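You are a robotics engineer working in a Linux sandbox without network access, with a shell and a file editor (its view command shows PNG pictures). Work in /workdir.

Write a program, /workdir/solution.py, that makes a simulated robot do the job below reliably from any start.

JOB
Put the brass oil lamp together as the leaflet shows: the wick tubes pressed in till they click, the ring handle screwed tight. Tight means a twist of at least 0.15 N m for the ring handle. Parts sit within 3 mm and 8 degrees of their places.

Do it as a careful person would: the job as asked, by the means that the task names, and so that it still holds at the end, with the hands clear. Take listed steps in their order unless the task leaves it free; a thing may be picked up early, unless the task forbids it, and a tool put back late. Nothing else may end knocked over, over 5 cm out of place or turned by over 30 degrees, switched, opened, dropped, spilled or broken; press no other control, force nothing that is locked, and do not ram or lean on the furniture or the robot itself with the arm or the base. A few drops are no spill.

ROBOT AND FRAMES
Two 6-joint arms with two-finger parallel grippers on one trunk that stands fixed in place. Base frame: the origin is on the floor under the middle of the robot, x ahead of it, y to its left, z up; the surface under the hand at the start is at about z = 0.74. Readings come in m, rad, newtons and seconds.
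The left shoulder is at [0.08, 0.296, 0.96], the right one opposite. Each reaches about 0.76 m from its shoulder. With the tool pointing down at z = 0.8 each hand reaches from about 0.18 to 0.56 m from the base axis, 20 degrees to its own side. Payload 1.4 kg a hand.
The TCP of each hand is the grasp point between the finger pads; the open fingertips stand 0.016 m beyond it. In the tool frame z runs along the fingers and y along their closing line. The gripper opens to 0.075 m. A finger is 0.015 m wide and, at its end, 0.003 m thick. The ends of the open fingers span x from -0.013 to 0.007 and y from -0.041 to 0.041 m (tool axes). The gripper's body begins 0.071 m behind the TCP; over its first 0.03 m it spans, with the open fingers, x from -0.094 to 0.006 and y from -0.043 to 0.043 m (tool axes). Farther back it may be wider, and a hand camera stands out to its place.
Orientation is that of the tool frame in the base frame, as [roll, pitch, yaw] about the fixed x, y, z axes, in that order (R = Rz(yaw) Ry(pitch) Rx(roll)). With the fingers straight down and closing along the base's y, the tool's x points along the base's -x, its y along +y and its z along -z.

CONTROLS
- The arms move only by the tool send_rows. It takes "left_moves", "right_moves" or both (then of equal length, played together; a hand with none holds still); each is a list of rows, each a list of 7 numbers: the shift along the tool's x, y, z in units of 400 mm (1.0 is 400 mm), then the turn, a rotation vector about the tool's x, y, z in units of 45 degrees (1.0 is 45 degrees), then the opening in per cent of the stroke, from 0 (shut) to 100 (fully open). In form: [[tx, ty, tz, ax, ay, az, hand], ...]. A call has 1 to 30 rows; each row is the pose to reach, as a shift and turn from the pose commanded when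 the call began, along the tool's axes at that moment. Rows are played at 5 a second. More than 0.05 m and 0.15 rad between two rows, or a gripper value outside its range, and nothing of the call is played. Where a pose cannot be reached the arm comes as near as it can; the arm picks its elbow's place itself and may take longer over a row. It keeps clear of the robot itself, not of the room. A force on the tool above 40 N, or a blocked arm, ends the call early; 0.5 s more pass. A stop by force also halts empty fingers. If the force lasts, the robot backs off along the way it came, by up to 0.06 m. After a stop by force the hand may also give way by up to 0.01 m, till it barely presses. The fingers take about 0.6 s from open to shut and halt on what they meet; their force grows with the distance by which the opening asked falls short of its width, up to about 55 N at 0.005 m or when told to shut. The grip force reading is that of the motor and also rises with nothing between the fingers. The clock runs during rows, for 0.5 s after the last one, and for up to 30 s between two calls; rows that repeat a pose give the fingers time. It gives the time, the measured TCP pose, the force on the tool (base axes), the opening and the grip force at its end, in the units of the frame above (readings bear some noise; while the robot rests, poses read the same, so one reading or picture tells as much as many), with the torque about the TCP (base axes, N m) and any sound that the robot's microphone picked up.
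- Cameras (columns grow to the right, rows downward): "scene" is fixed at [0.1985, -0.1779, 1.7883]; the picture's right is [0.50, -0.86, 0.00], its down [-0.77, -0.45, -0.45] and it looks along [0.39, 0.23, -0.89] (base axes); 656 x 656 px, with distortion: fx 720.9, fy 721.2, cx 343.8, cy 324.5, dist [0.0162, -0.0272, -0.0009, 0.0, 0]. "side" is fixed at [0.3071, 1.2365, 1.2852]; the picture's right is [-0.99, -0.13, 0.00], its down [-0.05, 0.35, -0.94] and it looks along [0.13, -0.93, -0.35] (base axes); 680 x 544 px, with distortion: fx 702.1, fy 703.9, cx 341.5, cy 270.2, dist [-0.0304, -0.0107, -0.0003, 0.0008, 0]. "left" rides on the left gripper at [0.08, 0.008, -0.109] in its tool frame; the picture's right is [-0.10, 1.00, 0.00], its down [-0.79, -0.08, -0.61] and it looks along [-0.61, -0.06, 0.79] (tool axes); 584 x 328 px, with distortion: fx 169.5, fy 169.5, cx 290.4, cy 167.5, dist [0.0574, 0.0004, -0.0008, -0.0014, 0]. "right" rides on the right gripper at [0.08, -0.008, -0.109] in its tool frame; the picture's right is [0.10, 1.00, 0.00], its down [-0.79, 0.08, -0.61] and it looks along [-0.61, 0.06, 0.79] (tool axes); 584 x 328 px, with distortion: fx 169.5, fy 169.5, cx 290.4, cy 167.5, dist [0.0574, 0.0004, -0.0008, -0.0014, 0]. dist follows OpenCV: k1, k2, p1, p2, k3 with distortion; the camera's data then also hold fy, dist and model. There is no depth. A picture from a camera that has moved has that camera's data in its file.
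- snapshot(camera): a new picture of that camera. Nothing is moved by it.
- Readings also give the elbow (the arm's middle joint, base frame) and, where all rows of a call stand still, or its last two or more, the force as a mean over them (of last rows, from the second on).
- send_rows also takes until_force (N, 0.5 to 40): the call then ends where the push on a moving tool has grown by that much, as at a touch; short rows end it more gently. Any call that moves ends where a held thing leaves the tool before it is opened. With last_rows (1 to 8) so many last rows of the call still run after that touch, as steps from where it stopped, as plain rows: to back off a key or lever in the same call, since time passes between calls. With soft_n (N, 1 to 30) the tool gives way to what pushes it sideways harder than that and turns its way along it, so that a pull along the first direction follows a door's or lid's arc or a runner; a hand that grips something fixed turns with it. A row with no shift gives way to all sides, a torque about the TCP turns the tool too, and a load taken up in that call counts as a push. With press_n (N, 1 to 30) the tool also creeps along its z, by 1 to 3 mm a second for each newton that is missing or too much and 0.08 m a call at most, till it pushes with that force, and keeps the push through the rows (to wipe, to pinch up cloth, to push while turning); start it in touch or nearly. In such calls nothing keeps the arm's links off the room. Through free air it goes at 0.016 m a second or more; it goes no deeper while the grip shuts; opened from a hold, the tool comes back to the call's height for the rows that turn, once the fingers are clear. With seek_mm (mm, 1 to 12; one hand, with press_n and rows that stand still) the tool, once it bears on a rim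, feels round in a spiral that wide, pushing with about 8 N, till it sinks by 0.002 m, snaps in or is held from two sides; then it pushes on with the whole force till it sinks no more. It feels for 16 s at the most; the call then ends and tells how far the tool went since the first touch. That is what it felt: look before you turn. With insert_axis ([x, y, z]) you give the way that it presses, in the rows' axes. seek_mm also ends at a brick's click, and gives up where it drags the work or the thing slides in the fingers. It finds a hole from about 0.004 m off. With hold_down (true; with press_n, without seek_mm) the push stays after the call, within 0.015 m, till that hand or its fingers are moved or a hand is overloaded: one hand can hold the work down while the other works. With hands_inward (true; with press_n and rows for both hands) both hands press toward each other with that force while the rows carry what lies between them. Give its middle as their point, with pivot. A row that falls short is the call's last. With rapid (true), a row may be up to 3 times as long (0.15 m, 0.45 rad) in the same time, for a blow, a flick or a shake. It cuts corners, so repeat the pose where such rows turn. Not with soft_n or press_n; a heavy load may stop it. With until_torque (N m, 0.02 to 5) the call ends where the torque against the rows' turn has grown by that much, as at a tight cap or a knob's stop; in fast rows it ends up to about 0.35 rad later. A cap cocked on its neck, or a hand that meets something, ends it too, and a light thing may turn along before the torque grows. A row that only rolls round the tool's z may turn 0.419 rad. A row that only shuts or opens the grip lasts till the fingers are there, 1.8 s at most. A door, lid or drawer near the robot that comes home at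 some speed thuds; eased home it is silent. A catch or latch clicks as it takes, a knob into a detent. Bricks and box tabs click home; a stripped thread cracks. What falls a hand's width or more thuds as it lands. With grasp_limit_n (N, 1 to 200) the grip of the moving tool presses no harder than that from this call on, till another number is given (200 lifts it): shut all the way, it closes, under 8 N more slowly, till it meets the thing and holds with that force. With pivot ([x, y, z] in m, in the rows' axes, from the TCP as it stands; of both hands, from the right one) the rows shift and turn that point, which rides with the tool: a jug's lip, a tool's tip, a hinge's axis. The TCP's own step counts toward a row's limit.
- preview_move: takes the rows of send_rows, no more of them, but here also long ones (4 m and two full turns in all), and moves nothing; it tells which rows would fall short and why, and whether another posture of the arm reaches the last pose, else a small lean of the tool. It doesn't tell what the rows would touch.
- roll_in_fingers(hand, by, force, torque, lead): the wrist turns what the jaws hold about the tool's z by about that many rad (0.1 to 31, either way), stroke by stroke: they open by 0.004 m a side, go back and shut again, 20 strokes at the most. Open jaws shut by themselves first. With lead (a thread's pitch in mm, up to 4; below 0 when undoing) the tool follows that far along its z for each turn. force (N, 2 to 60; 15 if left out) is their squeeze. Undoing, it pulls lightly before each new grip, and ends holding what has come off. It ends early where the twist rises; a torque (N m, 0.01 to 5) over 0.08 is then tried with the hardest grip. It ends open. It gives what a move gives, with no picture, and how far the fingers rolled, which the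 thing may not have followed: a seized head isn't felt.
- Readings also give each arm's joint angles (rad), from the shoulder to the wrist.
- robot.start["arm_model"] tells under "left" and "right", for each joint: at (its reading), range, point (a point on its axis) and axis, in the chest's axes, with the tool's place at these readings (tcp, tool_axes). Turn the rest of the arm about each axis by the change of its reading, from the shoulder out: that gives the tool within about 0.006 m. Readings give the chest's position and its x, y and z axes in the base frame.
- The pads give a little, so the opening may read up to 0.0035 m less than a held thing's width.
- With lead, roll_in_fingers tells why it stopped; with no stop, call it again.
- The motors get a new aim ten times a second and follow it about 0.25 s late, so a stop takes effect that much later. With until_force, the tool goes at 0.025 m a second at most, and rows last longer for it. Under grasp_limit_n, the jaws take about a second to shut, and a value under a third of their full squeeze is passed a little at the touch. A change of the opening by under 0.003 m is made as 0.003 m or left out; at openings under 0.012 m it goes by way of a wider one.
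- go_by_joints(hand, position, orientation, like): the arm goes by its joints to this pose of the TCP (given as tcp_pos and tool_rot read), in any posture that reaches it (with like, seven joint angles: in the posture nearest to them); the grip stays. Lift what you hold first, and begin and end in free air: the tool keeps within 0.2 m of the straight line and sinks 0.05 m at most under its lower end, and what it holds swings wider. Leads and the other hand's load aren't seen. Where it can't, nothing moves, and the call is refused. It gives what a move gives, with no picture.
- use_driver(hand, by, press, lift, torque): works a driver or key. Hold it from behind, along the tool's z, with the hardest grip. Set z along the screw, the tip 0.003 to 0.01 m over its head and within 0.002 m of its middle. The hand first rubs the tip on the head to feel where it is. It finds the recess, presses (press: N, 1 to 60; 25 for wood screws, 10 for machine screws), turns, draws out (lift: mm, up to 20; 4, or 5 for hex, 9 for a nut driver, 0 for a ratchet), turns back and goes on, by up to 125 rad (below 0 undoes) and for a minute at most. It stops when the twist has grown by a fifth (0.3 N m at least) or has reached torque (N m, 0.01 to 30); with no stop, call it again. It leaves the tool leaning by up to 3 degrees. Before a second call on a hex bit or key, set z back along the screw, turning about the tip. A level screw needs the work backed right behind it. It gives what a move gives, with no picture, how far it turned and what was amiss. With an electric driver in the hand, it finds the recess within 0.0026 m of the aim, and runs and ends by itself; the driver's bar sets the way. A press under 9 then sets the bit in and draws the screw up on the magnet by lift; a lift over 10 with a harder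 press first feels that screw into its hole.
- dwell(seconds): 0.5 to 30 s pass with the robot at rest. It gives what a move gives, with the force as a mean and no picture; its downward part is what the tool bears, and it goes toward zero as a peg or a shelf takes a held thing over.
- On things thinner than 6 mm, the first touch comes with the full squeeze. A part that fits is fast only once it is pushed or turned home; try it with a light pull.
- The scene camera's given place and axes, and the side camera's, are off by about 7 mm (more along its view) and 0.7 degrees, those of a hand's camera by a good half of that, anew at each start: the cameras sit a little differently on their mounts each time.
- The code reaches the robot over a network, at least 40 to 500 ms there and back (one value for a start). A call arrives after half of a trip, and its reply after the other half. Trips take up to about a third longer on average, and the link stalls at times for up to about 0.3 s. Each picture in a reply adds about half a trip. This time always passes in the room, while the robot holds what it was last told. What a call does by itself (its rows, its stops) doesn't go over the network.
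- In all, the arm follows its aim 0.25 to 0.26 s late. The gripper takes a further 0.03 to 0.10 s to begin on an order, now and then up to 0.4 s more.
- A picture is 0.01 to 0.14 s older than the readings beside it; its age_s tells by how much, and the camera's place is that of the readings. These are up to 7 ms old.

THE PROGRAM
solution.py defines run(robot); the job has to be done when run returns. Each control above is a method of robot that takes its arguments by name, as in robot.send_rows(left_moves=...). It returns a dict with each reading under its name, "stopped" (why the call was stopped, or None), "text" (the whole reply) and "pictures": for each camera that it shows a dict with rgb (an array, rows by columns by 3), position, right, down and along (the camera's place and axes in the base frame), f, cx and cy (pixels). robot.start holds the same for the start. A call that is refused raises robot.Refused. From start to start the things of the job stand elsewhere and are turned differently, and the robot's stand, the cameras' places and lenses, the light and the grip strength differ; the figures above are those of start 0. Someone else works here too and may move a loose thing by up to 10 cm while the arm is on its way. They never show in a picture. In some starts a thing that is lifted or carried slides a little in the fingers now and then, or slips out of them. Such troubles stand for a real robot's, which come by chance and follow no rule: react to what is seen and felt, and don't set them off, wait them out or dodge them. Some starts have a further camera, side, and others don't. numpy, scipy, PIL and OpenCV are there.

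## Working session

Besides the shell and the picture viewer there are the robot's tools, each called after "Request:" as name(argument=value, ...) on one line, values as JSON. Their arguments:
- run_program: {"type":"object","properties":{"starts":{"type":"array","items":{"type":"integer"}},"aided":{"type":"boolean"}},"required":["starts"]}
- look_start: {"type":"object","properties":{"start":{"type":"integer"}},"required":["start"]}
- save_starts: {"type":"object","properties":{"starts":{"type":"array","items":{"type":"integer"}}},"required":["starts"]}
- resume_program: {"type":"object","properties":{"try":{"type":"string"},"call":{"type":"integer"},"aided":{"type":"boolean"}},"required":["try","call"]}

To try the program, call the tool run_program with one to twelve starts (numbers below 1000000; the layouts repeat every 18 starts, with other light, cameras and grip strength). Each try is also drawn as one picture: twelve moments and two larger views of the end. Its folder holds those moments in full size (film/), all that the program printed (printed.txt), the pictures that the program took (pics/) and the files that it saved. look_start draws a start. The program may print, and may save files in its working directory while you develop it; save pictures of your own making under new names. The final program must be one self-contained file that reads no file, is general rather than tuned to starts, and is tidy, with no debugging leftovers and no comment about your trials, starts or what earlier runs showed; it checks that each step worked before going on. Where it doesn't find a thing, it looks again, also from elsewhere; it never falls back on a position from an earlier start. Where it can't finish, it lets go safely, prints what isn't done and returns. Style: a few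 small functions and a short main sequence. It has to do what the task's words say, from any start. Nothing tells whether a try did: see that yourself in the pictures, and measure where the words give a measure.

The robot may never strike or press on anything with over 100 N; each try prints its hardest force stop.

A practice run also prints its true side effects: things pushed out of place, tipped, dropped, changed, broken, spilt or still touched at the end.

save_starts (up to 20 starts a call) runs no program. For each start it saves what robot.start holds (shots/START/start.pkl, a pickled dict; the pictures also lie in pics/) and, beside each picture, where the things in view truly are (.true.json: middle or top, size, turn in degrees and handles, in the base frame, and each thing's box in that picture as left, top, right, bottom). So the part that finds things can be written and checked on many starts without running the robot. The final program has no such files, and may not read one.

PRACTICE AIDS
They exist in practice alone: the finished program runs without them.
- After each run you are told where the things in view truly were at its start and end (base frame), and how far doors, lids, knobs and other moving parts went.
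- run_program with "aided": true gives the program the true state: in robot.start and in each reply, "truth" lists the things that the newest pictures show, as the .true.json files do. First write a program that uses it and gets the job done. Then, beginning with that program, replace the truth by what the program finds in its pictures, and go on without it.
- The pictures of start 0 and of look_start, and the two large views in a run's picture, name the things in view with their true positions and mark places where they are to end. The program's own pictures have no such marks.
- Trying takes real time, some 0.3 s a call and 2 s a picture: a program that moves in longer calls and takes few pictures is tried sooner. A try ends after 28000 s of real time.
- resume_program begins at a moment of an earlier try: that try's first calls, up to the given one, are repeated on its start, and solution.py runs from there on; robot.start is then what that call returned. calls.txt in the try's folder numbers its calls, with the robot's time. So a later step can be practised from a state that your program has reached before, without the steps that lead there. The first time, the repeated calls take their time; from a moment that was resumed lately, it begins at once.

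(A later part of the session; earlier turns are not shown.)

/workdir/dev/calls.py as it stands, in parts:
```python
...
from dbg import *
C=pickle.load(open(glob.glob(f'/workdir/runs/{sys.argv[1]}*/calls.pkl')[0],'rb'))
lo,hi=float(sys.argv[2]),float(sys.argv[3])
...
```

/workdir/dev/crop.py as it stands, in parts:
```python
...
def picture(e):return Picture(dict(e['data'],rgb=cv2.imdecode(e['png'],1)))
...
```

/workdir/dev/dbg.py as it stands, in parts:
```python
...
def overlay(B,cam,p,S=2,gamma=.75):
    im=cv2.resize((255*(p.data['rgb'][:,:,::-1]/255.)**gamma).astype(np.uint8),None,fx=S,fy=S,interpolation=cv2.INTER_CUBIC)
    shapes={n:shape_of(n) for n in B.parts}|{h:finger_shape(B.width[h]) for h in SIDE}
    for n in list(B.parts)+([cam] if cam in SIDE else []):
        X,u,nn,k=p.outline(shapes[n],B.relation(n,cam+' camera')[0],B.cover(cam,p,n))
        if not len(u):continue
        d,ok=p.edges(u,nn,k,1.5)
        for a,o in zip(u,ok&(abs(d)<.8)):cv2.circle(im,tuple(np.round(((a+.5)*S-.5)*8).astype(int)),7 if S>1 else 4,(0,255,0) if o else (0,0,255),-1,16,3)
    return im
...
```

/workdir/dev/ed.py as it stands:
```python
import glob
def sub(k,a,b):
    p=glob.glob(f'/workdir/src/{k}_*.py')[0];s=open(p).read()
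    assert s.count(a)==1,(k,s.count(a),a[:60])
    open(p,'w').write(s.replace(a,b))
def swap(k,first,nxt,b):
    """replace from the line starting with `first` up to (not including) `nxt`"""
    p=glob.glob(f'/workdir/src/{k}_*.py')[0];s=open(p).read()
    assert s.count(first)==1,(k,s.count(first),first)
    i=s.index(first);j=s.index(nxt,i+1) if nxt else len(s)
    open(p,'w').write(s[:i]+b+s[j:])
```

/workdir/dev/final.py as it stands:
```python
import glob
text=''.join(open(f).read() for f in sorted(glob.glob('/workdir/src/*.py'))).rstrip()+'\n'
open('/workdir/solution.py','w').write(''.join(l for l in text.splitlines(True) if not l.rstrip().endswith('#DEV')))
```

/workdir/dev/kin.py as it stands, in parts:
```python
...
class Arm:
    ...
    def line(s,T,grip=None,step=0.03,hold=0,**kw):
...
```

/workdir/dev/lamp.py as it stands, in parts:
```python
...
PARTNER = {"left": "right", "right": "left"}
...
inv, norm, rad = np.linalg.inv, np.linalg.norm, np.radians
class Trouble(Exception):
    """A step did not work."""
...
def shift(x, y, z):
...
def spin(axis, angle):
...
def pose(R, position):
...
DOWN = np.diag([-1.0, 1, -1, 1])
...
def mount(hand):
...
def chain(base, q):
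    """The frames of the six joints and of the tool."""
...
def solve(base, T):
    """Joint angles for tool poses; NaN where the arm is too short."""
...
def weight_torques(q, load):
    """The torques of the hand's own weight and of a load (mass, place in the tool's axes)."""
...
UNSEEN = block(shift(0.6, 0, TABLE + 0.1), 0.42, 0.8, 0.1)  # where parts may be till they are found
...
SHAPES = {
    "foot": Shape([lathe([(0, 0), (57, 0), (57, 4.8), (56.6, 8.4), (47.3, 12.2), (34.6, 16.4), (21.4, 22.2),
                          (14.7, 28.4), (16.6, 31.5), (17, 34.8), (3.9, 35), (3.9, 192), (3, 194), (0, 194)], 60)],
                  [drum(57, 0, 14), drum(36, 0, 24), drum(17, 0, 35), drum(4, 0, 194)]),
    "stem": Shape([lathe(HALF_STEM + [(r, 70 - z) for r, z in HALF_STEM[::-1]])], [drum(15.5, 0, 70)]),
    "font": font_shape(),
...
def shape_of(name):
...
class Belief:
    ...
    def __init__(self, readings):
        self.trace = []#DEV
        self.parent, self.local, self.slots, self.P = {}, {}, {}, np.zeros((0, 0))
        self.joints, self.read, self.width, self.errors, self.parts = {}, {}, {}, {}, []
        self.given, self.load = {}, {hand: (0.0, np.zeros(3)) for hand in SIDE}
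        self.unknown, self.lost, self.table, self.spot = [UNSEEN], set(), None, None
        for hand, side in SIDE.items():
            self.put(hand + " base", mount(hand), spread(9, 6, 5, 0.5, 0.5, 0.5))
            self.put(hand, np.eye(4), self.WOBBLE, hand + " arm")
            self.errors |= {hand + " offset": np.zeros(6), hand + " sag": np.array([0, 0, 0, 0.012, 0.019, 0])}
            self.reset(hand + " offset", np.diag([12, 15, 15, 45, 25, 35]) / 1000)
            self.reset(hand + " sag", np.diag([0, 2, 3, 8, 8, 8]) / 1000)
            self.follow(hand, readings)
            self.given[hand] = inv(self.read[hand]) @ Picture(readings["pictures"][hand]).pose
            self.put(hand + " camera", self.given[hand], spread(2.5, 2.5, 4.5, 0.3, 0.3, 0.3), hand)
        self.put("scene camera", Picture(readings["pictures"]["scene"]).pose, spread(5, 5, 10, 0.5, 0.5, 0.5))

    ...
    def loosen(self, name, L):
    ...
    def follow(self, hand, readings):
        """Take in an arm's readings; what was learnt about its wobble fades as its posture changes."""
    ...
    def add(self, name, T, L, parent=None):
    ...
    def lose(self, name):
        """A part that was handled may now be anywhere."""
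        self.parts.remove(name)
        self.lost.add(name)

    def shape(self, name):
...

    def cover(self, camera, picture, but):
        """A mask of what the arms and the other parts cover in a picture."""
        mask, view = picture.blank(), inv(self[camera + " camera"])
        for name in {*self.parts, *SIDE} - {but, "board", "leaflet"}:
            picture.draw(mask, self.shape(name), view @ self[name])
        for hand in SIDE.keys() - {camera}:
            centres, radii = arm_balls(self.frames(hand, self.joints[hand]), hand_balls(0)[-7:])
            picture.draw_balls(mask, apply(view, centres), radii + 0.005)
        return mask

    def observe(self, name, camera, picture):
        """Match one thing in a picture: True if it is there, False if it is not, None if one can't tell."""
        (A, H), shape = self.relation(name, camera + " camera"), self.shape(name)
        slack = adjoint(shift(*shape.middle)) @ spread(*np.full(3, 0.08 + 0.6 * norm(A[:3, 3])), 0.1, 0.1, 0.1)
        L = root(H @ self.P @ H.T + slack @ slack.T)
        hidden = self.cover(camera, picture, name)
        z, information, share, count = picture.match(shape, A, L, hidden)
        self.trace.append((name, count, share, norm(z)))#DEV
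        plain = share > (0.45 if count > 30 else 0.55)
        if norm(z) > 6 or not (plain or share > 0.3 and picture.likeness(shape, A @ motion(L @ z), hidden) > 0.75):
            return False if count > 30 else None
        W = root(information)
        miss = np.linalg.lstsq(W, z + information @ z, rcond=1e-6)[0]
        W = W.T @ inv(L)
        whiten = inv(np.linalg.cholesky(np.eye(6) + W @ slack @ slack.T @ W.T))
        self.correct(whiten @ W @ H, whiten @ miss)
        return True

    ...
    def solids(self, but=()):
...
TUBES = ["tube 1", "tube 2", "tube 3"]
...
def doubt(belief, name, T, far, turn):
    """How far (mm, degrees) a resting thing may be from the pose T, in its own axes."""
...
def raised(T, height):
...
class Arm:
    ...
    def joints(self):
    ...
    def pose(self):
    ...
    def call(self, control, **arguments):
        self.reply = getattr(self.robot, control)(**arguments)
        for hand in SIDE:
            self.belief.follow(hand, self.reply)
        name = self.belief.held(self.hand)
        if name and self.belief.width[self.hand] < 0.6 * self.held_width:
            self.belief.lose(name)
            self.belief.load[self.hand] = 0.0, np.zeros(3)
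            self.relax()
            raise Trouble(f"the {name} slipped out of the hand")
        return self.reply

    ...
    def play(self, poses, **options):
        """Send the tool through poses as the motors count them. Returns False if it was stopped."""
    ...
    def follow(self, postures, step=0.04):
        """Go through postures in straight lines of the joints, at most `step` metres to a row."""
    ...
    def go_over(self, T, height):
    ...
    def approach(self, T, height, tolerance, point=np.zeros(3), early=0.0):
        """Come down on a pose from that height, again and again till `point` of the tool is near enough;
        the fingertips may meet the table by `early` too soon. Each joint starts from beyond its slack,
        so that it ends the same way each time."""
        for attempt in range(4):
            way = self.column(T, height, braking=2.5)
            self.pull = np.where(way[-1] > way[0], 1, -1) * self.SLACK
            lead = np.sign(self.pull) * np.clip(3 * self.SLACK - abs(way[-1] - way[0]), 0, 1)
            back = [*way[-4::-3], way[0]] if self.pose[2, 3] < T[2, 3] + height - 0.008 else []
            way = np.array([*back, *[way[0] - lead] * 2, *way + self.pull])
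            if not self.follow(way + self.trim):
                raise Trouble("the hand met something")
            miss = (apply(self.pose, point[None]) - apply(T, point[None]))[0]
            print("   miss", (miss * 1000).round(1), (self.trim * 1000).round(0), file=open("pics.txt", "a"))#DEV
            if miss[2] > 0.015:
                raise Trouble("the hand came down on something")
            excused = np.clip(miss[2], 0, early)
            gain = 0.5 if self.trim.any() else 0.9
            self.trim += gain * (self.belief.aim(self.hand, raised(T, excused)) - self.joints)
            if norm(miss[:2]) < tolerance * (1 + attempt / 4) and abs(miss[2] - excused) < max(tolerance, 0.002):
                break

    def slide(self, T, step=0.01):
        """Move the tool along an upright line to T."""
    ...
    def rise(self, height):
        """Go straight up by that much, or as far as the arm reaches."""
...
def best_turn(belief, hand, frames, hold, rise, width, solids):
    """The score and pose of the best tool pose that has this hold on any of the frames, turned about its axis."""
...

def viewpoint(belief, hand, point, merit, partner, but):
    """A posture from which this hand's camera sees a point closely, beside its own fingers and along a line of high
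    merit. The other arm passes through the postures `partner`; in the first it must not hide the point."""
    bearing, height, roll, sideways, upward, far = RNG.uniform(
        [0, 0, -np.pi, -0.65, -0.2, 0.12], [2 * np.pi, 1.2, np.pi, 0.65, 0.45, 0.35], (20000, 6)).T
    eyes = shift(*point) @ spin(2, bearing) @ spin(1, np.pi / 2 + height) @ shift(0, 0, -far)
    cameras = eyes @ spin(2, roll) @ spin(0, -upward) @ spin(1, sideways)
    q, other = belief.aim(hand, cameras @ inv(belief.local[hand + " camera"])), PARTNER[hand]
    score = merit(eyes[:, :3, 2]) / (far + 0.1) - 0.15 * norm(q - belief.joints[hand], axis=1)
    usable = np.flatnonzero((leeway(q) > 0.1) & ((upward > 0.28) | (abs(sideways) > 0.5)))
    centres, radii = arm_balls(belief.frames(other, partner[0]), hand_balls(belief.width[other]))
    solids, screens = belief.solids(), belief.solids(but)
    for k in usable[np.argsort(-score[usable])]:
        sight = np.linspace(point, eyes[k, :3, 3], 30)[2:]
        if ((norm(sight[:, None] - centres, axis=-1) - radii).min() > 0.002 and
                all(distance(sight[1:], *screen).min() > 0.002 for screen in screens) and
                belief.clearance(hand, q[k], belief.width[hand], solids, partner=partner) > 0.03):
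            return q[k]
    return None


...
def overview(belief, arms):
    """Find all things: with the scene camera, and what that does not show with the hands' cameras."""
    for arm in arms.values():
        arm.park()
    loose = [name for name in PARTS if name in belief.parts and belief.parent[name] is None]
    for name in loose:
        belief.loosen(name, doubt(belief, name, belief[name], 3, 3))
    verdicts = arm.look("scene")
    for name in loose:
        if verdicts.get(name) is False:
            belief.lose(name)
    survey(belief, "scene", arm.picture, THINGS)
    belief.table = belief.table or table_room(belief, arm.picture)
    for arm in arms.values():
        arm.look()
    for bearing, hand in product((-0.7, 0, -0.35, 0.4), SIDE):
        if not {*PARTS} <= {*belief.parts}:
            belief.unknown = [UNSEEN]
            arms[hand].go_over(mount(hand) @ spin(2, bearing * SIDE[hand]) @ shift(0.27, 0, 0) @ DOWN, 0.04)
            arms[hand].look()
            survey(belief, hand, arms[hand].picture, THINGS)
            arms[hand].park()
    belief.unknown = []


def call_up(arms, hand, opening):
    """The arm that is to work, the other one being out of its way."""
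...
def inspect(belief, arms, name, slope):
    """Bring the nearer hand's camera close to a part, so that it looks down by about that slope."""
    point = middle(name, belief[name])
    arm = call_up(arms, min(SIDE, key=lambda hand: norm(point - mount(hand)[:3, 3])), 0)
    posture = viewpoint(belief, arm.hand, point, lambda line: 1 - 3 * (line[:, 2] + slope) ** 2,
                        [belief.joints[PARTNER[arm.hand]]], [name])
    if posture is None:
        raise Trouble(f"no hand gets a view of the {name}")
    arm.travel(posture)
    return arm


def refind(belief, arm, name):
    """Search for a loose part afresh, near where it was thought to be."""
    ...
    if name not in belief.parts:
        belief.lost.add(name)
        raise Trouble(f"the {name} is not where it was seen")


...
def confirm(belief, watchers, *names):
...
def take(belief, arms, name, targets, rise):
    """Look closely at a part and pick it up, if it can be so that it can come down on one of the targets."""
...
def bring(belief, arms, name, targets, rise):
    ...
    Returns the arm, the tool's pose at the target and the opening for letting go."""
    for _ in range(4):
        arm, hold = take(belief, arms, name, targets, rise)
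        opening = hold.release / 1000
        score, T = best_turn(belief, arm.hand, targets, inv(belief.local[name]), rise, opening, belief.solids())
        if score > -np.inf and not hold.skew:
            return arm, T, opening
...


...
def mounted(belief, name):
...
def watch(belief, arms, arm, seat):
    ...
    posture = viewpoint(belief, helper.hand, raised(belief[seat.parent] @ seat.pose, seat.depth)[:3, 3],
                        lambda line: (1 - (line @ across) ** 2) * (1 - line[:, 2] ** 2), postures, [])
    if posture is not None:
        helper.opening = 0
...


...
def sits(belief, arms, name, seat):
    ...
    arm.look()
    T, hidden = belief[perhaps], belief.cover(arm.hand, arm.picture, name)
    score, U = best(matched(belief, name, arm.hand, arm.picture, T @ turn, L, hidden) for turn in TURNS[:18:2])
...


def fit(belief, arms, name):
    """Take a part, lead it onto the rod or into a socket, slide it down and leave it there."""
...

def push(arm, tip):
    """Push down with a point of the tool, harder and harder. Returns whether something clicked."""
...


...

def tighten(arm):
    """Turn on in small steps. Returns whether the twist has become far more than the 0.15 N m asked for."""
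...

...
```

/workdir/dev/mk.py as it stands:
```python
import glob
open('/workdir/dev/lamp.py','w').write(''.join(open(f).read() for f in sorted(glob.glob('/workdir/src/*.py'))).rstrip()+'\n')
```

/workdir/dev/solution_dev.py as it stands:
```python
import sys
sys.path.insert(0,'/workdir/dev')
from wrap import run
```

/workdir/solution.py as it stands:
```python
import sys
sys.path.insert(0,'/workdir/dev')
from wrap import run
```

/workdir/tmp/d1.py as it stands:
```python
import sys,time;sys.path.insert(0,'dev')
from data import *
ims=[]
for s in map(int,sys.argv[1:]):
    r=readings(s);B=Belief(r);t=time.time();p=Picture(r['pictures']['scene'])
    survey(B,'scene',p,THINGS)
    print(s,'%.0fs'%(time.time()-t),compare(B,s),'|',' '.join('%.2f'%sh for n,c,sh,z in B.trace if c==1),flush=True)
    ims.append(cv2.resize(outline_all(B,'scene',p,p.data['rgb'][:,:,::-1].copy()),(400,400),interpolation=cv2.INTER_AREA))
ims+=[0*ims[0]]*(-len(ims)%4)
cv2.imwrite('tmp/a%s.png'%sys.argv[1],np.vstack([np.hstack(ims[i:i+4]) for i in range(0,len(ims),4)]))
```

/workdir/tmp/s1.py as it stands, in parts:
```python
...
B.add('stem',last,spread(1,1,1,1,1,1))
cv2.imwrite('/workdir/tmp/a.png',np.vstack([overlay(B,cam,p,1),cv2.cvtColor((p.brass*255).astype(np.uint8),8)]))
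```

```bash
cd /workdir/dev && cat > e.py <<'EOF'
from ed import *
sub(7,'''    for _ in range(4):
        arm, hold = take(belief, arms, name, targets, rise)
''','''    for attempt in range(4):
        arm, hold = take(belief, arms, name, targets, rise)
''')
sub(7,'''        if score > -np.inf and not hold.skew:''','''        if score > -1.1 - attempt and not hold.skew:''')
sub(5,'''            self.belief.follow(hand, self.reply)
''','''            self.belief.follow(hand, self.reply)
        self.belief.clicks += "snap" in self.reply["text"] or "click" in self.reply["text"]
''')
sub(3,'''        self.unknown, self.lost, self.table, self.spot = [UNSEEN], set(), None, None
''','''        self.unknown, self.lost, self.table, self.spot, self.clicks = [UNSEEN], set(), None, None, 0
''')
swap(7,'def push(','def tighten(','''def push(belief, arm, tip):
    """Push down with a point of the tool, harder and harder, till just after something clicks."""
    touch, posture, floor = solve(mount(arm.hand), arm.sent), arm.joints, arm.pose[2, 3] - 0.012
    before = belief.clicks
    for force in range(4, 23, 3):
        lead, clicked = weight_torques(posture, (force / 9.81, tip))[1] / arm.STIFFNESS, belief.clicks > before
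        arm.play([chain(mount(arm.hand), touch + lead)[6]] * 3)
        if clicked or arm.pose[2, 3] < floor:
            break
    arm.follow([touch], 0.01)


def plug(belief, arms, name):
    """Stand a tube in a socket and press on its wick with the shut fingers till it clicks."""
    fit(belief, arms, name)
    if belief.clicks > TUBES.index(name):
        return
    tools = [shift(0, 0, 0.038) @ spin(1, rad(lean)) @ DOWN @ shift(0, 0, -0.016) for lean in (-10, -25)]
    options = [(*best_turn(belief, hand, belief[name], tool, 0.03, 0, belief.solids([name])), hand, k)
               for hand in SIDE for k, tool in enumerate(tools)]
    score, T, hand, _ = max(options, key=lambda option: option[0] - 0.3 * option[3])
    if score == -np.inf:
        raise Trouble(f"no hand can press the {name}")
    arm, tool, tip = call_up(arms, hand, 0), inv(belief[name]) @ T, np.array([0, 0, 0.016])
    arm.go_over(T, 0.03)
    for _ in range(2):
        confirm(belief, [arm], "font")
        arm.approach(raised(belief[name] @ tool, 0.005), 0.025, 0.001, tip)
    arm.slide(raised(belief[name] @ tool, -0.002), 0.004)
    push(belief, arm, tip)
    arm.rise(0.03)
    if belief.clicks <= TUBES.index(name):
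        belief.lose(name)
        raise Trouble(f"the {name} did not click")


''')
EOF
python e.py && python mk.py && cd .. && OMP_NUM_THREADS=1 timeout 550 python tmp/d1.py 38 39 40 41 42 43 2>&1 | tail -12 | cut -c1-200; python dev/final.py && python -c "import ast;ast.parse(open('solution.py').read())" && wc -l solution.py
```

```text
38 3s fo:12/0 bo:14/0 fo:11/0 ri:14/4 co:9/0 st:10/0 tu:8/1 tu:15/4 tu:14/1 | 0.54 0.89 0.81 0.89 0.95 0.97 0.95 0.92 0.88 0.86
39 3s fo:2/0 bo:2/0 fo:4/0 ri:21/7 co:2/0 st:3/0 tu:2/1 tu:1/1 tu:3/8 | 0.50 0.88 0.89 0.86 0.71 0.95 0.91 0.91 0.87 0.80
40 3s fo:11/0 bo:12/0 fo:9/0 ri:12/0 co:8/0 st:9/0 tu:10/4 tu:6/2 tu:5/1 | 0.38 0.90 0.80 0.85 0.80 0.91 0.95 0.94 0.92 0.80
41 3s fo:9/0 bo:7/0 fo:7/0 ri:9/7 co:8/0 st:11/0 tu:7/1 tu:7/7 tu:6/9 | 0.44 0.92 0.79 0.82 0.78 0.95 0.89 0.84 0.78 0.73
42 2s le:12/-1 fo:5/0 bo:3/0 fo:8/0 ri:4/0 co:7/0 st:6/0 tu:4/8 tu:4/0 tu:2/5 | 0.58 0.95 0.92 0.77 0.81 0.90 0.77 0.82 0.82 0.83
43 2s fo:2/0 bo:3/0 fo:6/0 ri:5/1 co:1/0 st:6/0 tu:3/0 tu:5/0 tu:4/6 | 0.46 0.88 0.95 0.84 0.88 0.98 0.89 0.87 0.83 0.80
1595 solution.py
```

Request:
run_program(starts=[16,17])

```text
start 16: the program ran to its end; ended at 1027 s after 466 calls; force stops 0; side effects: lucerna board was pushed out of place; picture: runs/035_start16/film.png
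truly, at the start (base frame, m): lamp foot middle [0.691, -0.226, 0.837], turned -98.0 degrees; lamp stem middle [0.467, -0.047, 0.775], turned 58.0 degrees; oil font middle [0.593, 0.15, 0.768], turned -39.0 degrees; font cover middle [0.53, -0.257, 0.753], turned 75.0 degrees; wick tube middle [0.453, -0.189, 0.749], turned -117.0 degrees; wick tube middle [0.512, -0.172, 0.749], turned -3.0 degrees; wick tube middle [0.413, -0.1, 0.749], turned -177.0 degrees; ring handle middle [0.511, -0.482, 0.748], turned 46.0 degrees; parts board middle [0.613, -0.419, 0.753], turned -104.0 degrees
truly, at the end (base frame, m): lamp foot middle [0.328, 0.019, 0.837], turned 2.0 degrees; lamp stem middle [0.328, 0.019, 0.81], turned 64.0 degrees; oil font middle [0.314, 0.014, 0.873], turned -69.0 degrees; font cover middle [0.328, 0.019, 0.913], turned 114.0 degrees; wick tube middle [0.272, -0.002, 0.899], turned -50.0 degrees; wick tube middle [0.337, 0.078, 0.899], turned -169.0 degrees; wick tube middle [0.374, -0.019, 0.899], turned -67.0 degrees; ring handle middle [0.328, 0.019, 0.959], turned -118.0 degrees; parts board middle [0.594, -0.476, 0.753], turned -100.0 degrees
the foot is not where it was seen
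the foot is not where it was seen
the ring slipped out of the hand
The lamp is put together.

start 17: the program ran to its end; ended at 880 s after 423 calls; force stops 0; side effects: none; picture: runs/035_start17/film.png
truly, at the start (base frame, m): lamp foot middle [0.557, -0.002, 0.837], turned 92.0 degrees; lamp stem middle [0.394, -0.121, 0.775], turned 62.0 degrees; oil font middle [0.441, 0.198, 0.768], turned -120.0 degrees; font cover middle [0.339, -0.402, 0.753], turned -124.0 degrees; wick tube middle [0.441, -0.047, 0.749], turned 136.0 degrees; wick tube middle [0.446, -0.185, 0.749], turned 106.0 degrees; wick tube middle [0.568, -0.293, 0.749], turned -108.0 degrees; ring handle middle [0.578, -0.18, 0.748], turned 144.0 degrees; parts board middle [0.46, -0.365, 0.753], turned -90.0 degrees
truly, at the end (base frame, m): lamp foot middle [0.324, 0.031, 0.837], turned 144.0 degrees; lamp stem middle [0.325, 0.03, 0.81], turned -67.0 degrees; oil font middle [0.319, 0.044, 0.873], turned -158.0 degrees; font cover middle [0.324, 0.03, 0.913], turned -4.0 degrees; wick tube middle [0.287, -0.017, 0.899], turned -1.0 degrees; wick tube middle [0.384, 0.021, 0.899], turned -71.0 degrees; wick tube middle [0.302, 0.086, 0.899], turned 178.0 degrees; ring handle middle [0.324, 0.031, 0.959], turned 70.0 degrees; parts board middle [0.46, -0.365, 0.753], turned -90.0 degrees
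The lamp is put together.
```

View /workdir/runs/035_start16/film.png

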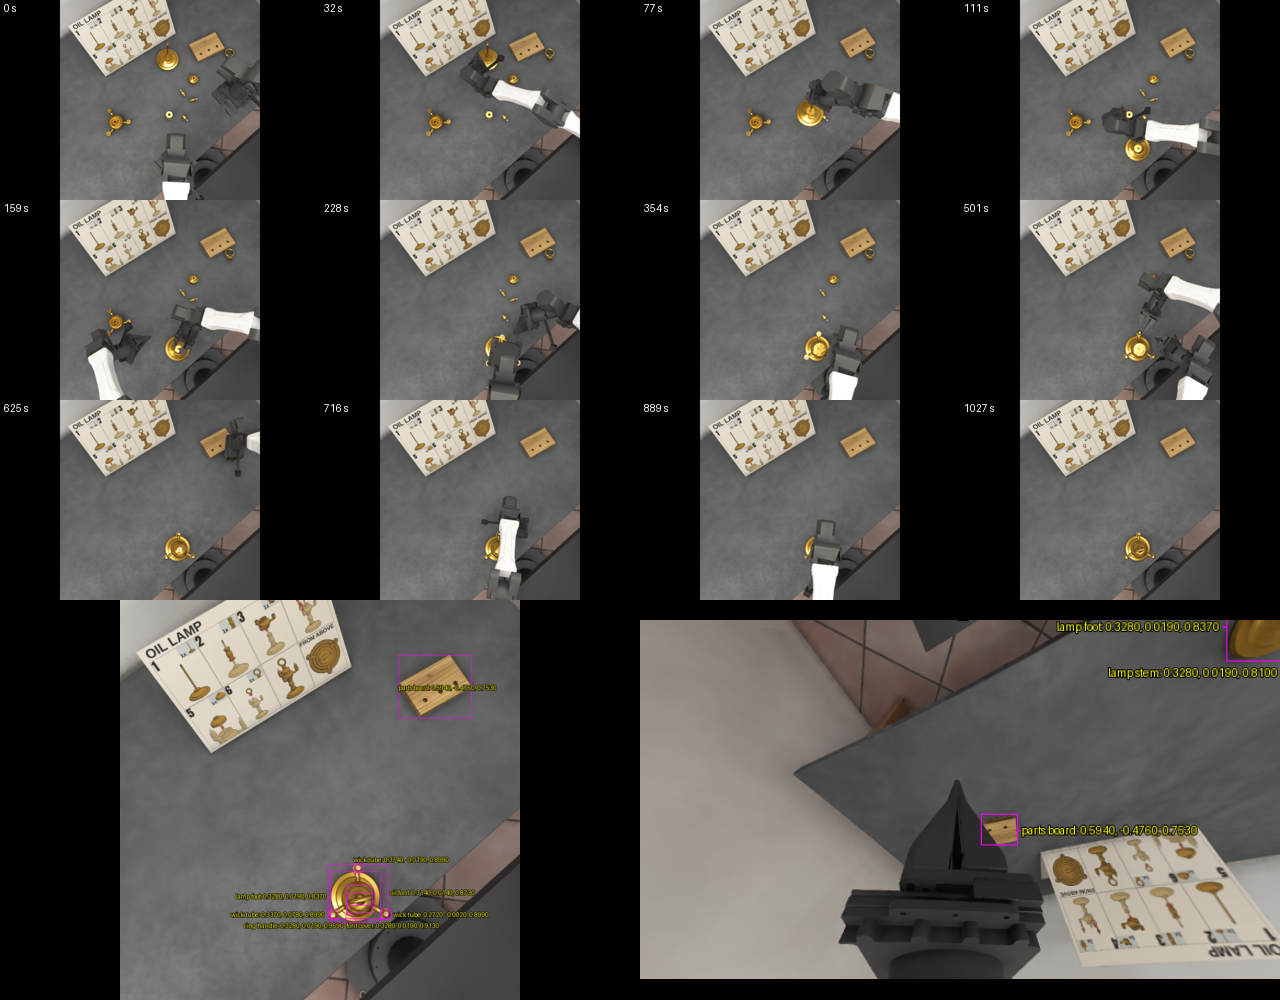

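```bash
cd /workdir; ls runs/035_start16 runs/035_start16/pics | head -30; ls runs/035_start16/pics | wc -l; head -30 runs/035_start16/calls.txt | cut -c1-200
```

```text
runs/035_start16:
calls.txt
film
film.png
pics
printed.txt
solution.py

runs/035_start16/pics:
000_left.json
000_left.png
000_right.json
000_right.png
000_scene.json
000_scene.png
000_side.json
000_side.png
004_scene.json
004_scene.png
005_left.json
005_left.png
006_right.json
006_right.png
009_right.json
009_right.png
013_scene.json
013_scene.png
014_left.json
014_left.png
015_right.json
292
1 2.2 s send_rows
2 8.1 s send_rows
3 8.5 s snapshot
4 11.6 s snapshot
5 12.2 s snapshot
6 16.5 s send_rows
7 16.8 s snapshot
8 19.2 s send_rows
9 22.9 s send_rows
10 23.3 s snapshot
11 24.1 s snapshot
12 24.7 s snapshot
13 32.2 s send_rows
14 32.5 s snapshot
15 38.3 s send_rows
16 38.7 s snapshot
17 39.5 s snapshot
18 40.1 s snapshot
19 45.5 s send_rows
20 45.9 s snapshot
21 51.0 s send_rows
22 51.3 s snapshot
23 54.9 s send_rows
24 55.2 s snapshot
25 59.6 s send_rows
26 59.9 s snapshot
27 62.1 s send_rows
28 63.1 s go_by_joints
29 64.2 s go_by_joints
30 65.2 s go_by_joints
```

```bash
cd /workdir && ls runs/035_start16/pics/*.png | head -24 | xargs -n1 basename | tr '\n' ' '; cat > dev/pm.py <<'EOF'
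import sys,glob,cv2,numpy as np
# usage: pm.py run cols width n n n   (raw pictures of a run by number)
run=sorted(glob.glob(f'/workdir/runs/{sys.argv[1]}*'))[0];cols=int(sys.argv[2]);W=int(sys.argv[3]);ims=[]
for n in sys.argv[4:]:
    f=glob.glob(f'{run}/pics/{int(n):03d}_*.png')[0];im=cv2.imread(f);im=(255*(im/255.)**.8).astype(np.uint8)
    if 'scene' in f:im=im[:370]
    im=cv2.resize(im,None,fx=W/im.shape[1],fy=W/im.shape[1],interpolation=cv2.INTER_AREA);cv2.putText(im,n,(5,20),0,.7,(0,255,255),2);ims.append(im)
H=max(i.shape[0] for i in ims);ims=[np.pad(i,((0,H-i.shape[0]),(0,0),(0,0))) for i in ims]
while len(ims)%cols:ims.append(ims[0]*0)
cv2.imwrite('/workdir/tmp/a.png',np.vstack([np.hstack(ims[i:i+cols]) for i in range(0,len(ims),cols)]))
EOF
python dev/pm.py 035_start16 3 500 4 9 13 17 19 23 25 27 29 2>&1 | tail -1
```

```text
000_left.png 000_right.png 000_scene.png 000_side.png 004_scene.png 005_left.png 006_right.png 009_right.png 013_scene.png 014_left.png 015_right.png 018_right.png 021_scene.png 022_left.png 023_right.png 026_right.png 029_right.png 031_right.png 034_right.png 044_right.png 061_right.png 083_right.png 086_right.png 089_right.png IndexError: list index out of range
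```

```bash
cd /workdir && python dev/pm.py 035_start16 3 500 4 9 13 18 21 26 29 31 34 44 61 83
```

```text
(no output)
```

View /workdir/tmp/a.png

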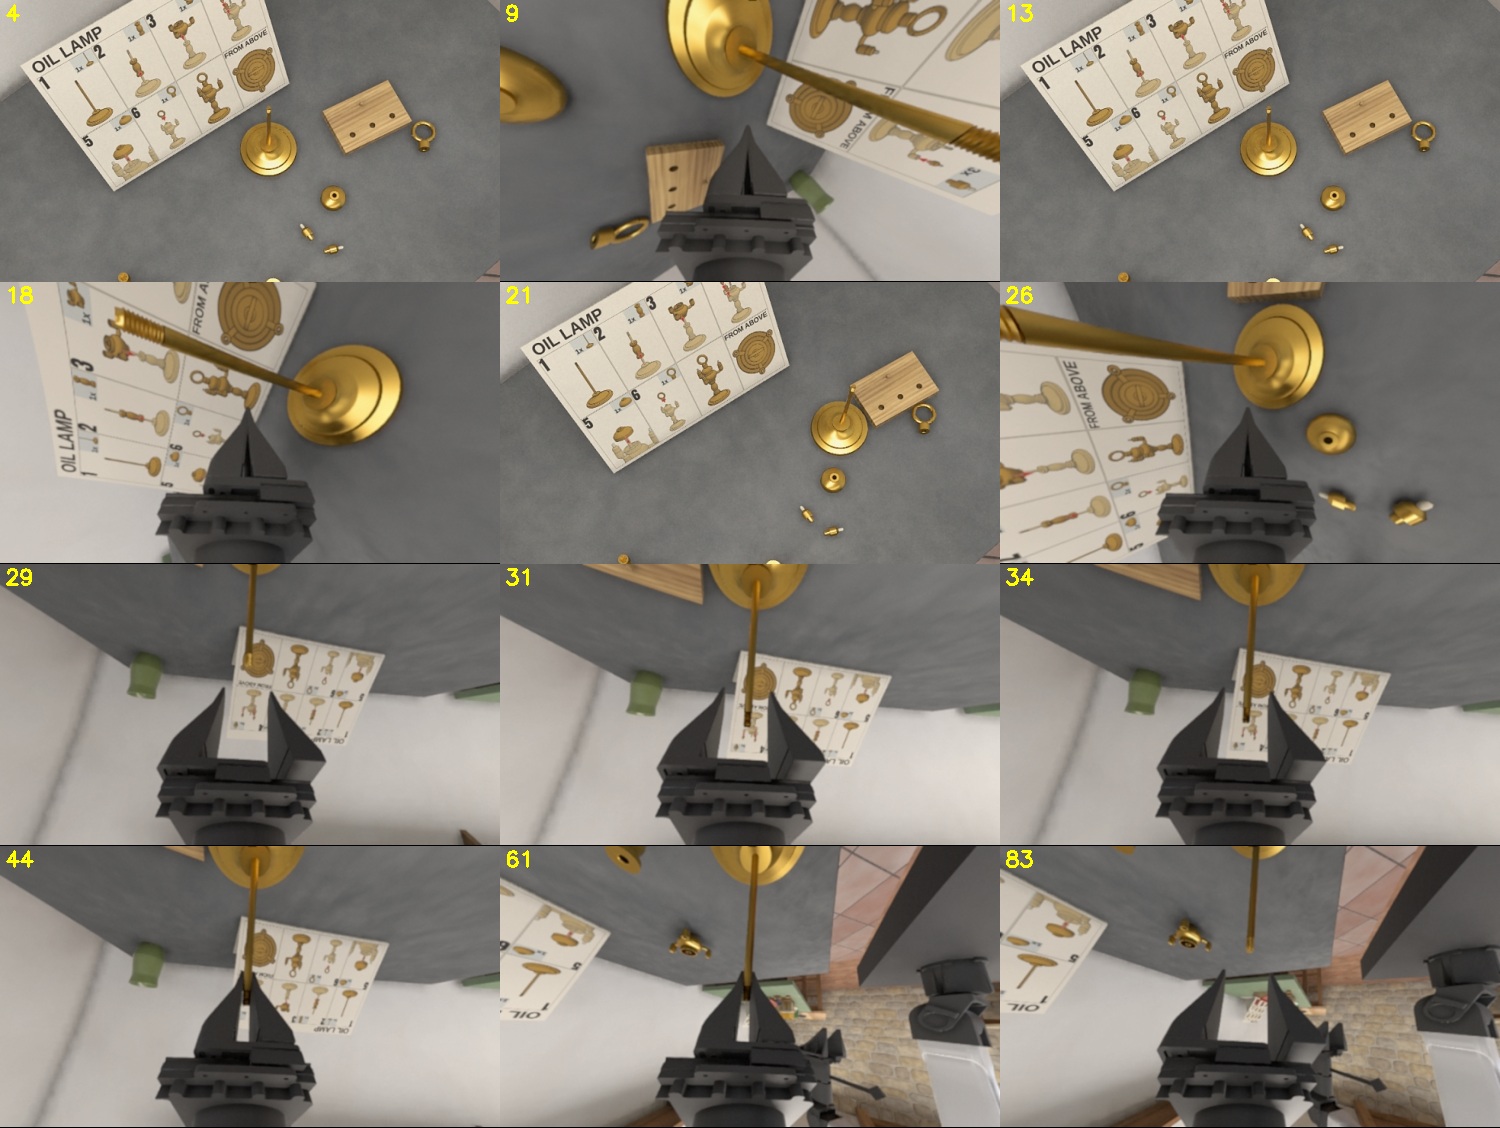

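```bash
cd /workdir/dev && grep -n "cover(" ../src/*.py dbg.py | cut -c1-170 && cat > e.py <<'EOF'
from ed import *
sub(3,'''        """A part that was handled may now be anywhere."""
        self.parts.remove(name)
        self.lost.add(name)
''','''        """A part may now be anywhere; the arms still keep off its last place."""
        if self.parent[name] not in SIDE:
            self.unknown += [(self[name] @ T, size + [0, 0, 0, 0.015]) for T, size in shape_of(name).solids]
        self.parts = [part for part in self.parts if part != name]
        self.lost.add(name)
''')
sub(3,'''    def cover(self, camera, picture, but):
        """A mask of what the arms and the other parts cover in a picture."""''','''    def cover(self, camera, picture, *but):
        """A mask of what the arms and the other things cover in a picture."""''')
sub(3,'''{*self.parts, *SIDE} - {but, "board", "leaflet"}:''','''{*self.parts, *SIDE} - {*but, "board"}:''')
sub(3,'''        hidden = self.cover(camera, picture, name)
''','''        hidden = self.cover(camera, picture, name, "leaflet")
''')
sub(7,'''belief.cover(arm.hand, arm.picture, name)''','''belief.cover(arm.hand, arm.picture, name, "leaflet")''')
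sub(7,'''        belief.lost.add(name)
        raise Trouble(f"the {name} is not where it was seen")''','''        belief.lose(name)
        raise Trouble(f"the {name} is not where it was seen")''')
sub(7,'''    posture = viewpoint(belief, arm.hand, point, lambda line: 1 - 3 * (line[:, 2] + slope) ** 2,
                        [belief.joints[PARTNER[arm.hand]]], [name])''','''    posture = viewpoint(belief, arm.hand, point, lambda line: 1 - 3 * (line[:, 2] + slope) ** 2,
                        [belief.joints[PARTNER[arm.hand]]], [name], max(2.4 * shape_of(name).radius, 0.12))''')
sub(7,'''postures, [])
''','''postures, [], 0.12)
''')
sub(6,'''def viewpoint(belief, hand, point, merit, partner, but):
    """A posture from which this hand's camera sees a point closely, beside its own fingers and along a line of high
    merit. The other arm passes through the postures `partner`; in the first it must not hide the point."""''','''def viewpoint(belief, hand, point, merit, partner, but, nearest):
    """A posture from which this hand's camera sees a point closely, beside its own fingers and along a line of high
    merit. The other arm passes through the postures `partner`; in the first it must not hide the point."""''')
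sub(6,'''-0.2, 0.12], [2 * np.pi, 1.2, np.pi, 0.65, 0.45, 0.35], (20000, 6)).T''','''-0.2, nearest], [2 * np.pi, 1.2, np.pi, 0.65, 0.45, nearest + 0.23], (20000, 6)).T''')
EOF
python e.py && python mk.py && sed -i "s/B.cover(cam,p,n))/B.cover(cam,p,n,'leaflet'))/" dbg.py && python - <<'EOF'
import lamp
print({k:round(s.radius,3) for k,s in lamp.SHAPES.items()})
EOF
cd .. && OMP_NUM_THREADS=1 timeout 550 python tmp/d1.py 38 39 40 41 42 43 44 45 46 47 48 49 2>&1 | tail -12 | cut -c1-200; cp dev/solution_dev.py solution.py
```

```text
../src/3_filter.py:134:    def cover(self, camera, picture, but):
../src/3_filter.py:149:        hidden = self.cover(camera, picture, name)
../src/4_finding.py:96:    eye, hidden, fits = belief[camera + " camera"][:3, 3], belief.cover(camera, picture, name), []
../src/7_job.py:276:    T, hidden = belief[perhaps], belief.cover(arm.hand, arm.picture, name)
dbg.py:31:        X,u,nn,k=p.outline(shapes[n],B.relation(n,cam+' camera')[0],B.cover(cam,p,n))
{'foot': np.float64(0.113), 'stem': np.float64(0.038), 'font': np.float64(0.072), 'tube': np.float64(0.02), 'cover': np.float64(0.028), 'ring': np.float64(0.035), 'board': np.float64(0.091), 'leaflet': np.float64(0.26)}
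38 3s fo:12/0 bo:14/0 fo:11/0 ri:14/4 co:9/0 st:10/0 tu:8/1 tu:15/4 tu:14/1 | 0.54 0.89 0.81 0.89 0.95 0.97 0.95 0.92 0.88 0.86
39 3s fo:2/0 bo:2/0 fo:4/0 ri:21/7 co:2/0 st:3/0 tu:2/1 tu:1/1 tu:3/8 | 0.50 0.88 0.89 0.86 0.71 0.95 0.91 0.91 0.87 0.80
40 3s fo:11/0 bo:12/0 fo:9/0 ri:12/0 co:8/0 st:9/0 tu:10/4 tu:6/2 tu:5/1 | 0.38 0.90 0.80 0.85 0.80 0.91 0.95 0.94 0.92 0.80
41 3s fo:9/0 bo:7/0 fo:7/0 ri:9/7 co:8/0 st:11/0 tu:7/1 tu:7/7 tu:6/9 | 0.44 0.92 0.79 0.82 0.78 0.95 0.89 0.84 0.78 0.73
42 2s le:12/-1 fo:5/0 bo:3/0 fo:8/0 ri:4/0 co:7/0 st:6/0 tu:4/8 tu:4/0 tu:2/5 | 0.58 0.95 0.92 0.77 0.81 0.90 0.77 0.82 0.82 0.83
43 2s fo:2/0 bo:3/0 fo:6/0 ri:5/1 co:1/0 st:6/0 tu:3/0 tu:5/0 tu:4/6 | 0.46 0.88 0.95 0.84 0.88 0.98 0.89 0.87 0.83 0.80
44 3s fo:27/0 bo:26/0 fo:29/0 ri:26/7 co:24/0 st:26/0 tu:25/7 tu:24/11 tu:25/3 | 0.48 0.93 0.84 0.83 0.80 0.89 0.92 0.85 0.75 0.75
45 2s fo:5/0 bo:2/0 fo:9/0 ri:2/1 co:4/0 st:3/0 tu:5/11 tu:3/3 tu:4/10 | 0.47 0.82 0.88 0.81 0.93 0.97 0.95 0.78 0.70 0.69
46 4s fo:8/0 bo:7/0 fo:6/0 ri:7/0 co:8/0 st:11/0 tu:7/2 tu:4/11 tu:4/4 | 0.49 0.97 0.91 0.87 0.91 0.97 0.94 0.79 0.76 0.75
47 3s fo:14/0 fo:18/0 ri:4/9 co:6/0 st:15/0 tu:8/2 tu:5/0 tu:7/2 | 0.46 0.90 0.81 0.85 0.79 0.95 0.92 0.98 0.92 0.87
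48 4s fo:9/0 bo:10/0 fo:3/0 ri:9/8 co:6/0 st:6/0 tu:6/2 tu:10/7 tu:4/3 | 0.50 0.89 0.81 0.84 0.78 0.96 0.92 0.91 0.90 0.88
49 2s le:12/0 fo:8/0 bo:5/0 fo:13/0 ri:4/1 co:10/0 st:11/0 tu:9/5 tu:6/4 tu:8/8 | 0.37 0.96 0.81 0.84 0.82 0.90 0.91 0.85 0.81 0.78
```

```bash
cd /workdir/dev && cat > e.py <<'EOF'
from ed import *
sub(7,'''    for name in loose:
        if verdicts.get(name) is False:
            belief.lose(name)
''','''    for name in [name for name in loose if verdicts.get(name) is False]:
        if name == "foot" and mounted(belief, "stem"):
            belief.loosen(name, doubt(belief, name, belief[name], 40, 20))
        else:
            belief.lose(name)
''')
EOF
python e.py && python mk.py && cat lg.py tw.py | head -60
```

```text
"""lg.py RUN [from_call to_call] [-p]: compact log"""
import sys,glob,re
a=[x for x in sys.argv[1:] if x[0]!='-'];P='-p' in sys.argv;Q='-q' in sys.argv
for d in sorted(glob.glob(f"/workdir/runs/{a[0]}" if "_" in a[0] else f"/workdir/runs/{int(a[0]):03d}_*")):
    lo,hi=(int(a[1]),int(a[2])) if len(a)>2 else (0,1e9);c=0;print(d)
    for l in open(d+'/pics.txt'):
        m=re.search(r'(?:call|CALL|REFUSED) (\d+)',l)
        if m:c=int(m.group(1))
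        s=l.strip()
        if not lo<=c<=hi:continue
        if Q and not re.match(r'TROUBLE|CALL|REFUSED|END|Traceback|File|\w+Error|strokes|twist|STEP',s):continue
        if Q and ('heard: snap' in s or s.startswith('STEP')):continue
        if not P and re.match(r'pic|> (plan|survey|viewpoint|choose|let_go|lift)',s):continue
        print(l.rstrip()[:200].replace('out of reach, approached as far as the arm can','OOR'))
from cl import *
for d in sorted(glob.glob(f'/workdir/runs/{int(sys.argv[1]):03d}_*')):
    C=pickle.load(open(d+'/calls.pkl','rb'))
    k=[i for i,c in enumerate(C) if 'torque grew' in (c['r']['stopped'] or '')]
    if not k:continue
    h=C[k[-1]]['hand'];out=[]
    for c in C[k[-1]-1:k[-1]+25]:
        r=c['r'];y={t['name']:t['yaw'] for t in r.get('truth') or []}
        if r[h+'_grip_width']>.02:break
        out.append('%.0f/%s/%s/%.2f/%.1f'%(np.degrees(q_of(r,h)[5]),int(y.get('ring handle',999)),int(y.get('lamp foot',999)),r[h+'_moment'][2],r[h+'_grip_width']*1000))
    print(d[-8:],len(k),r[h+'_grasp_force'],C[k[-1]]['r'][h+'_grasp_force'],' '.join(out[:3]+out[3::2]))
```

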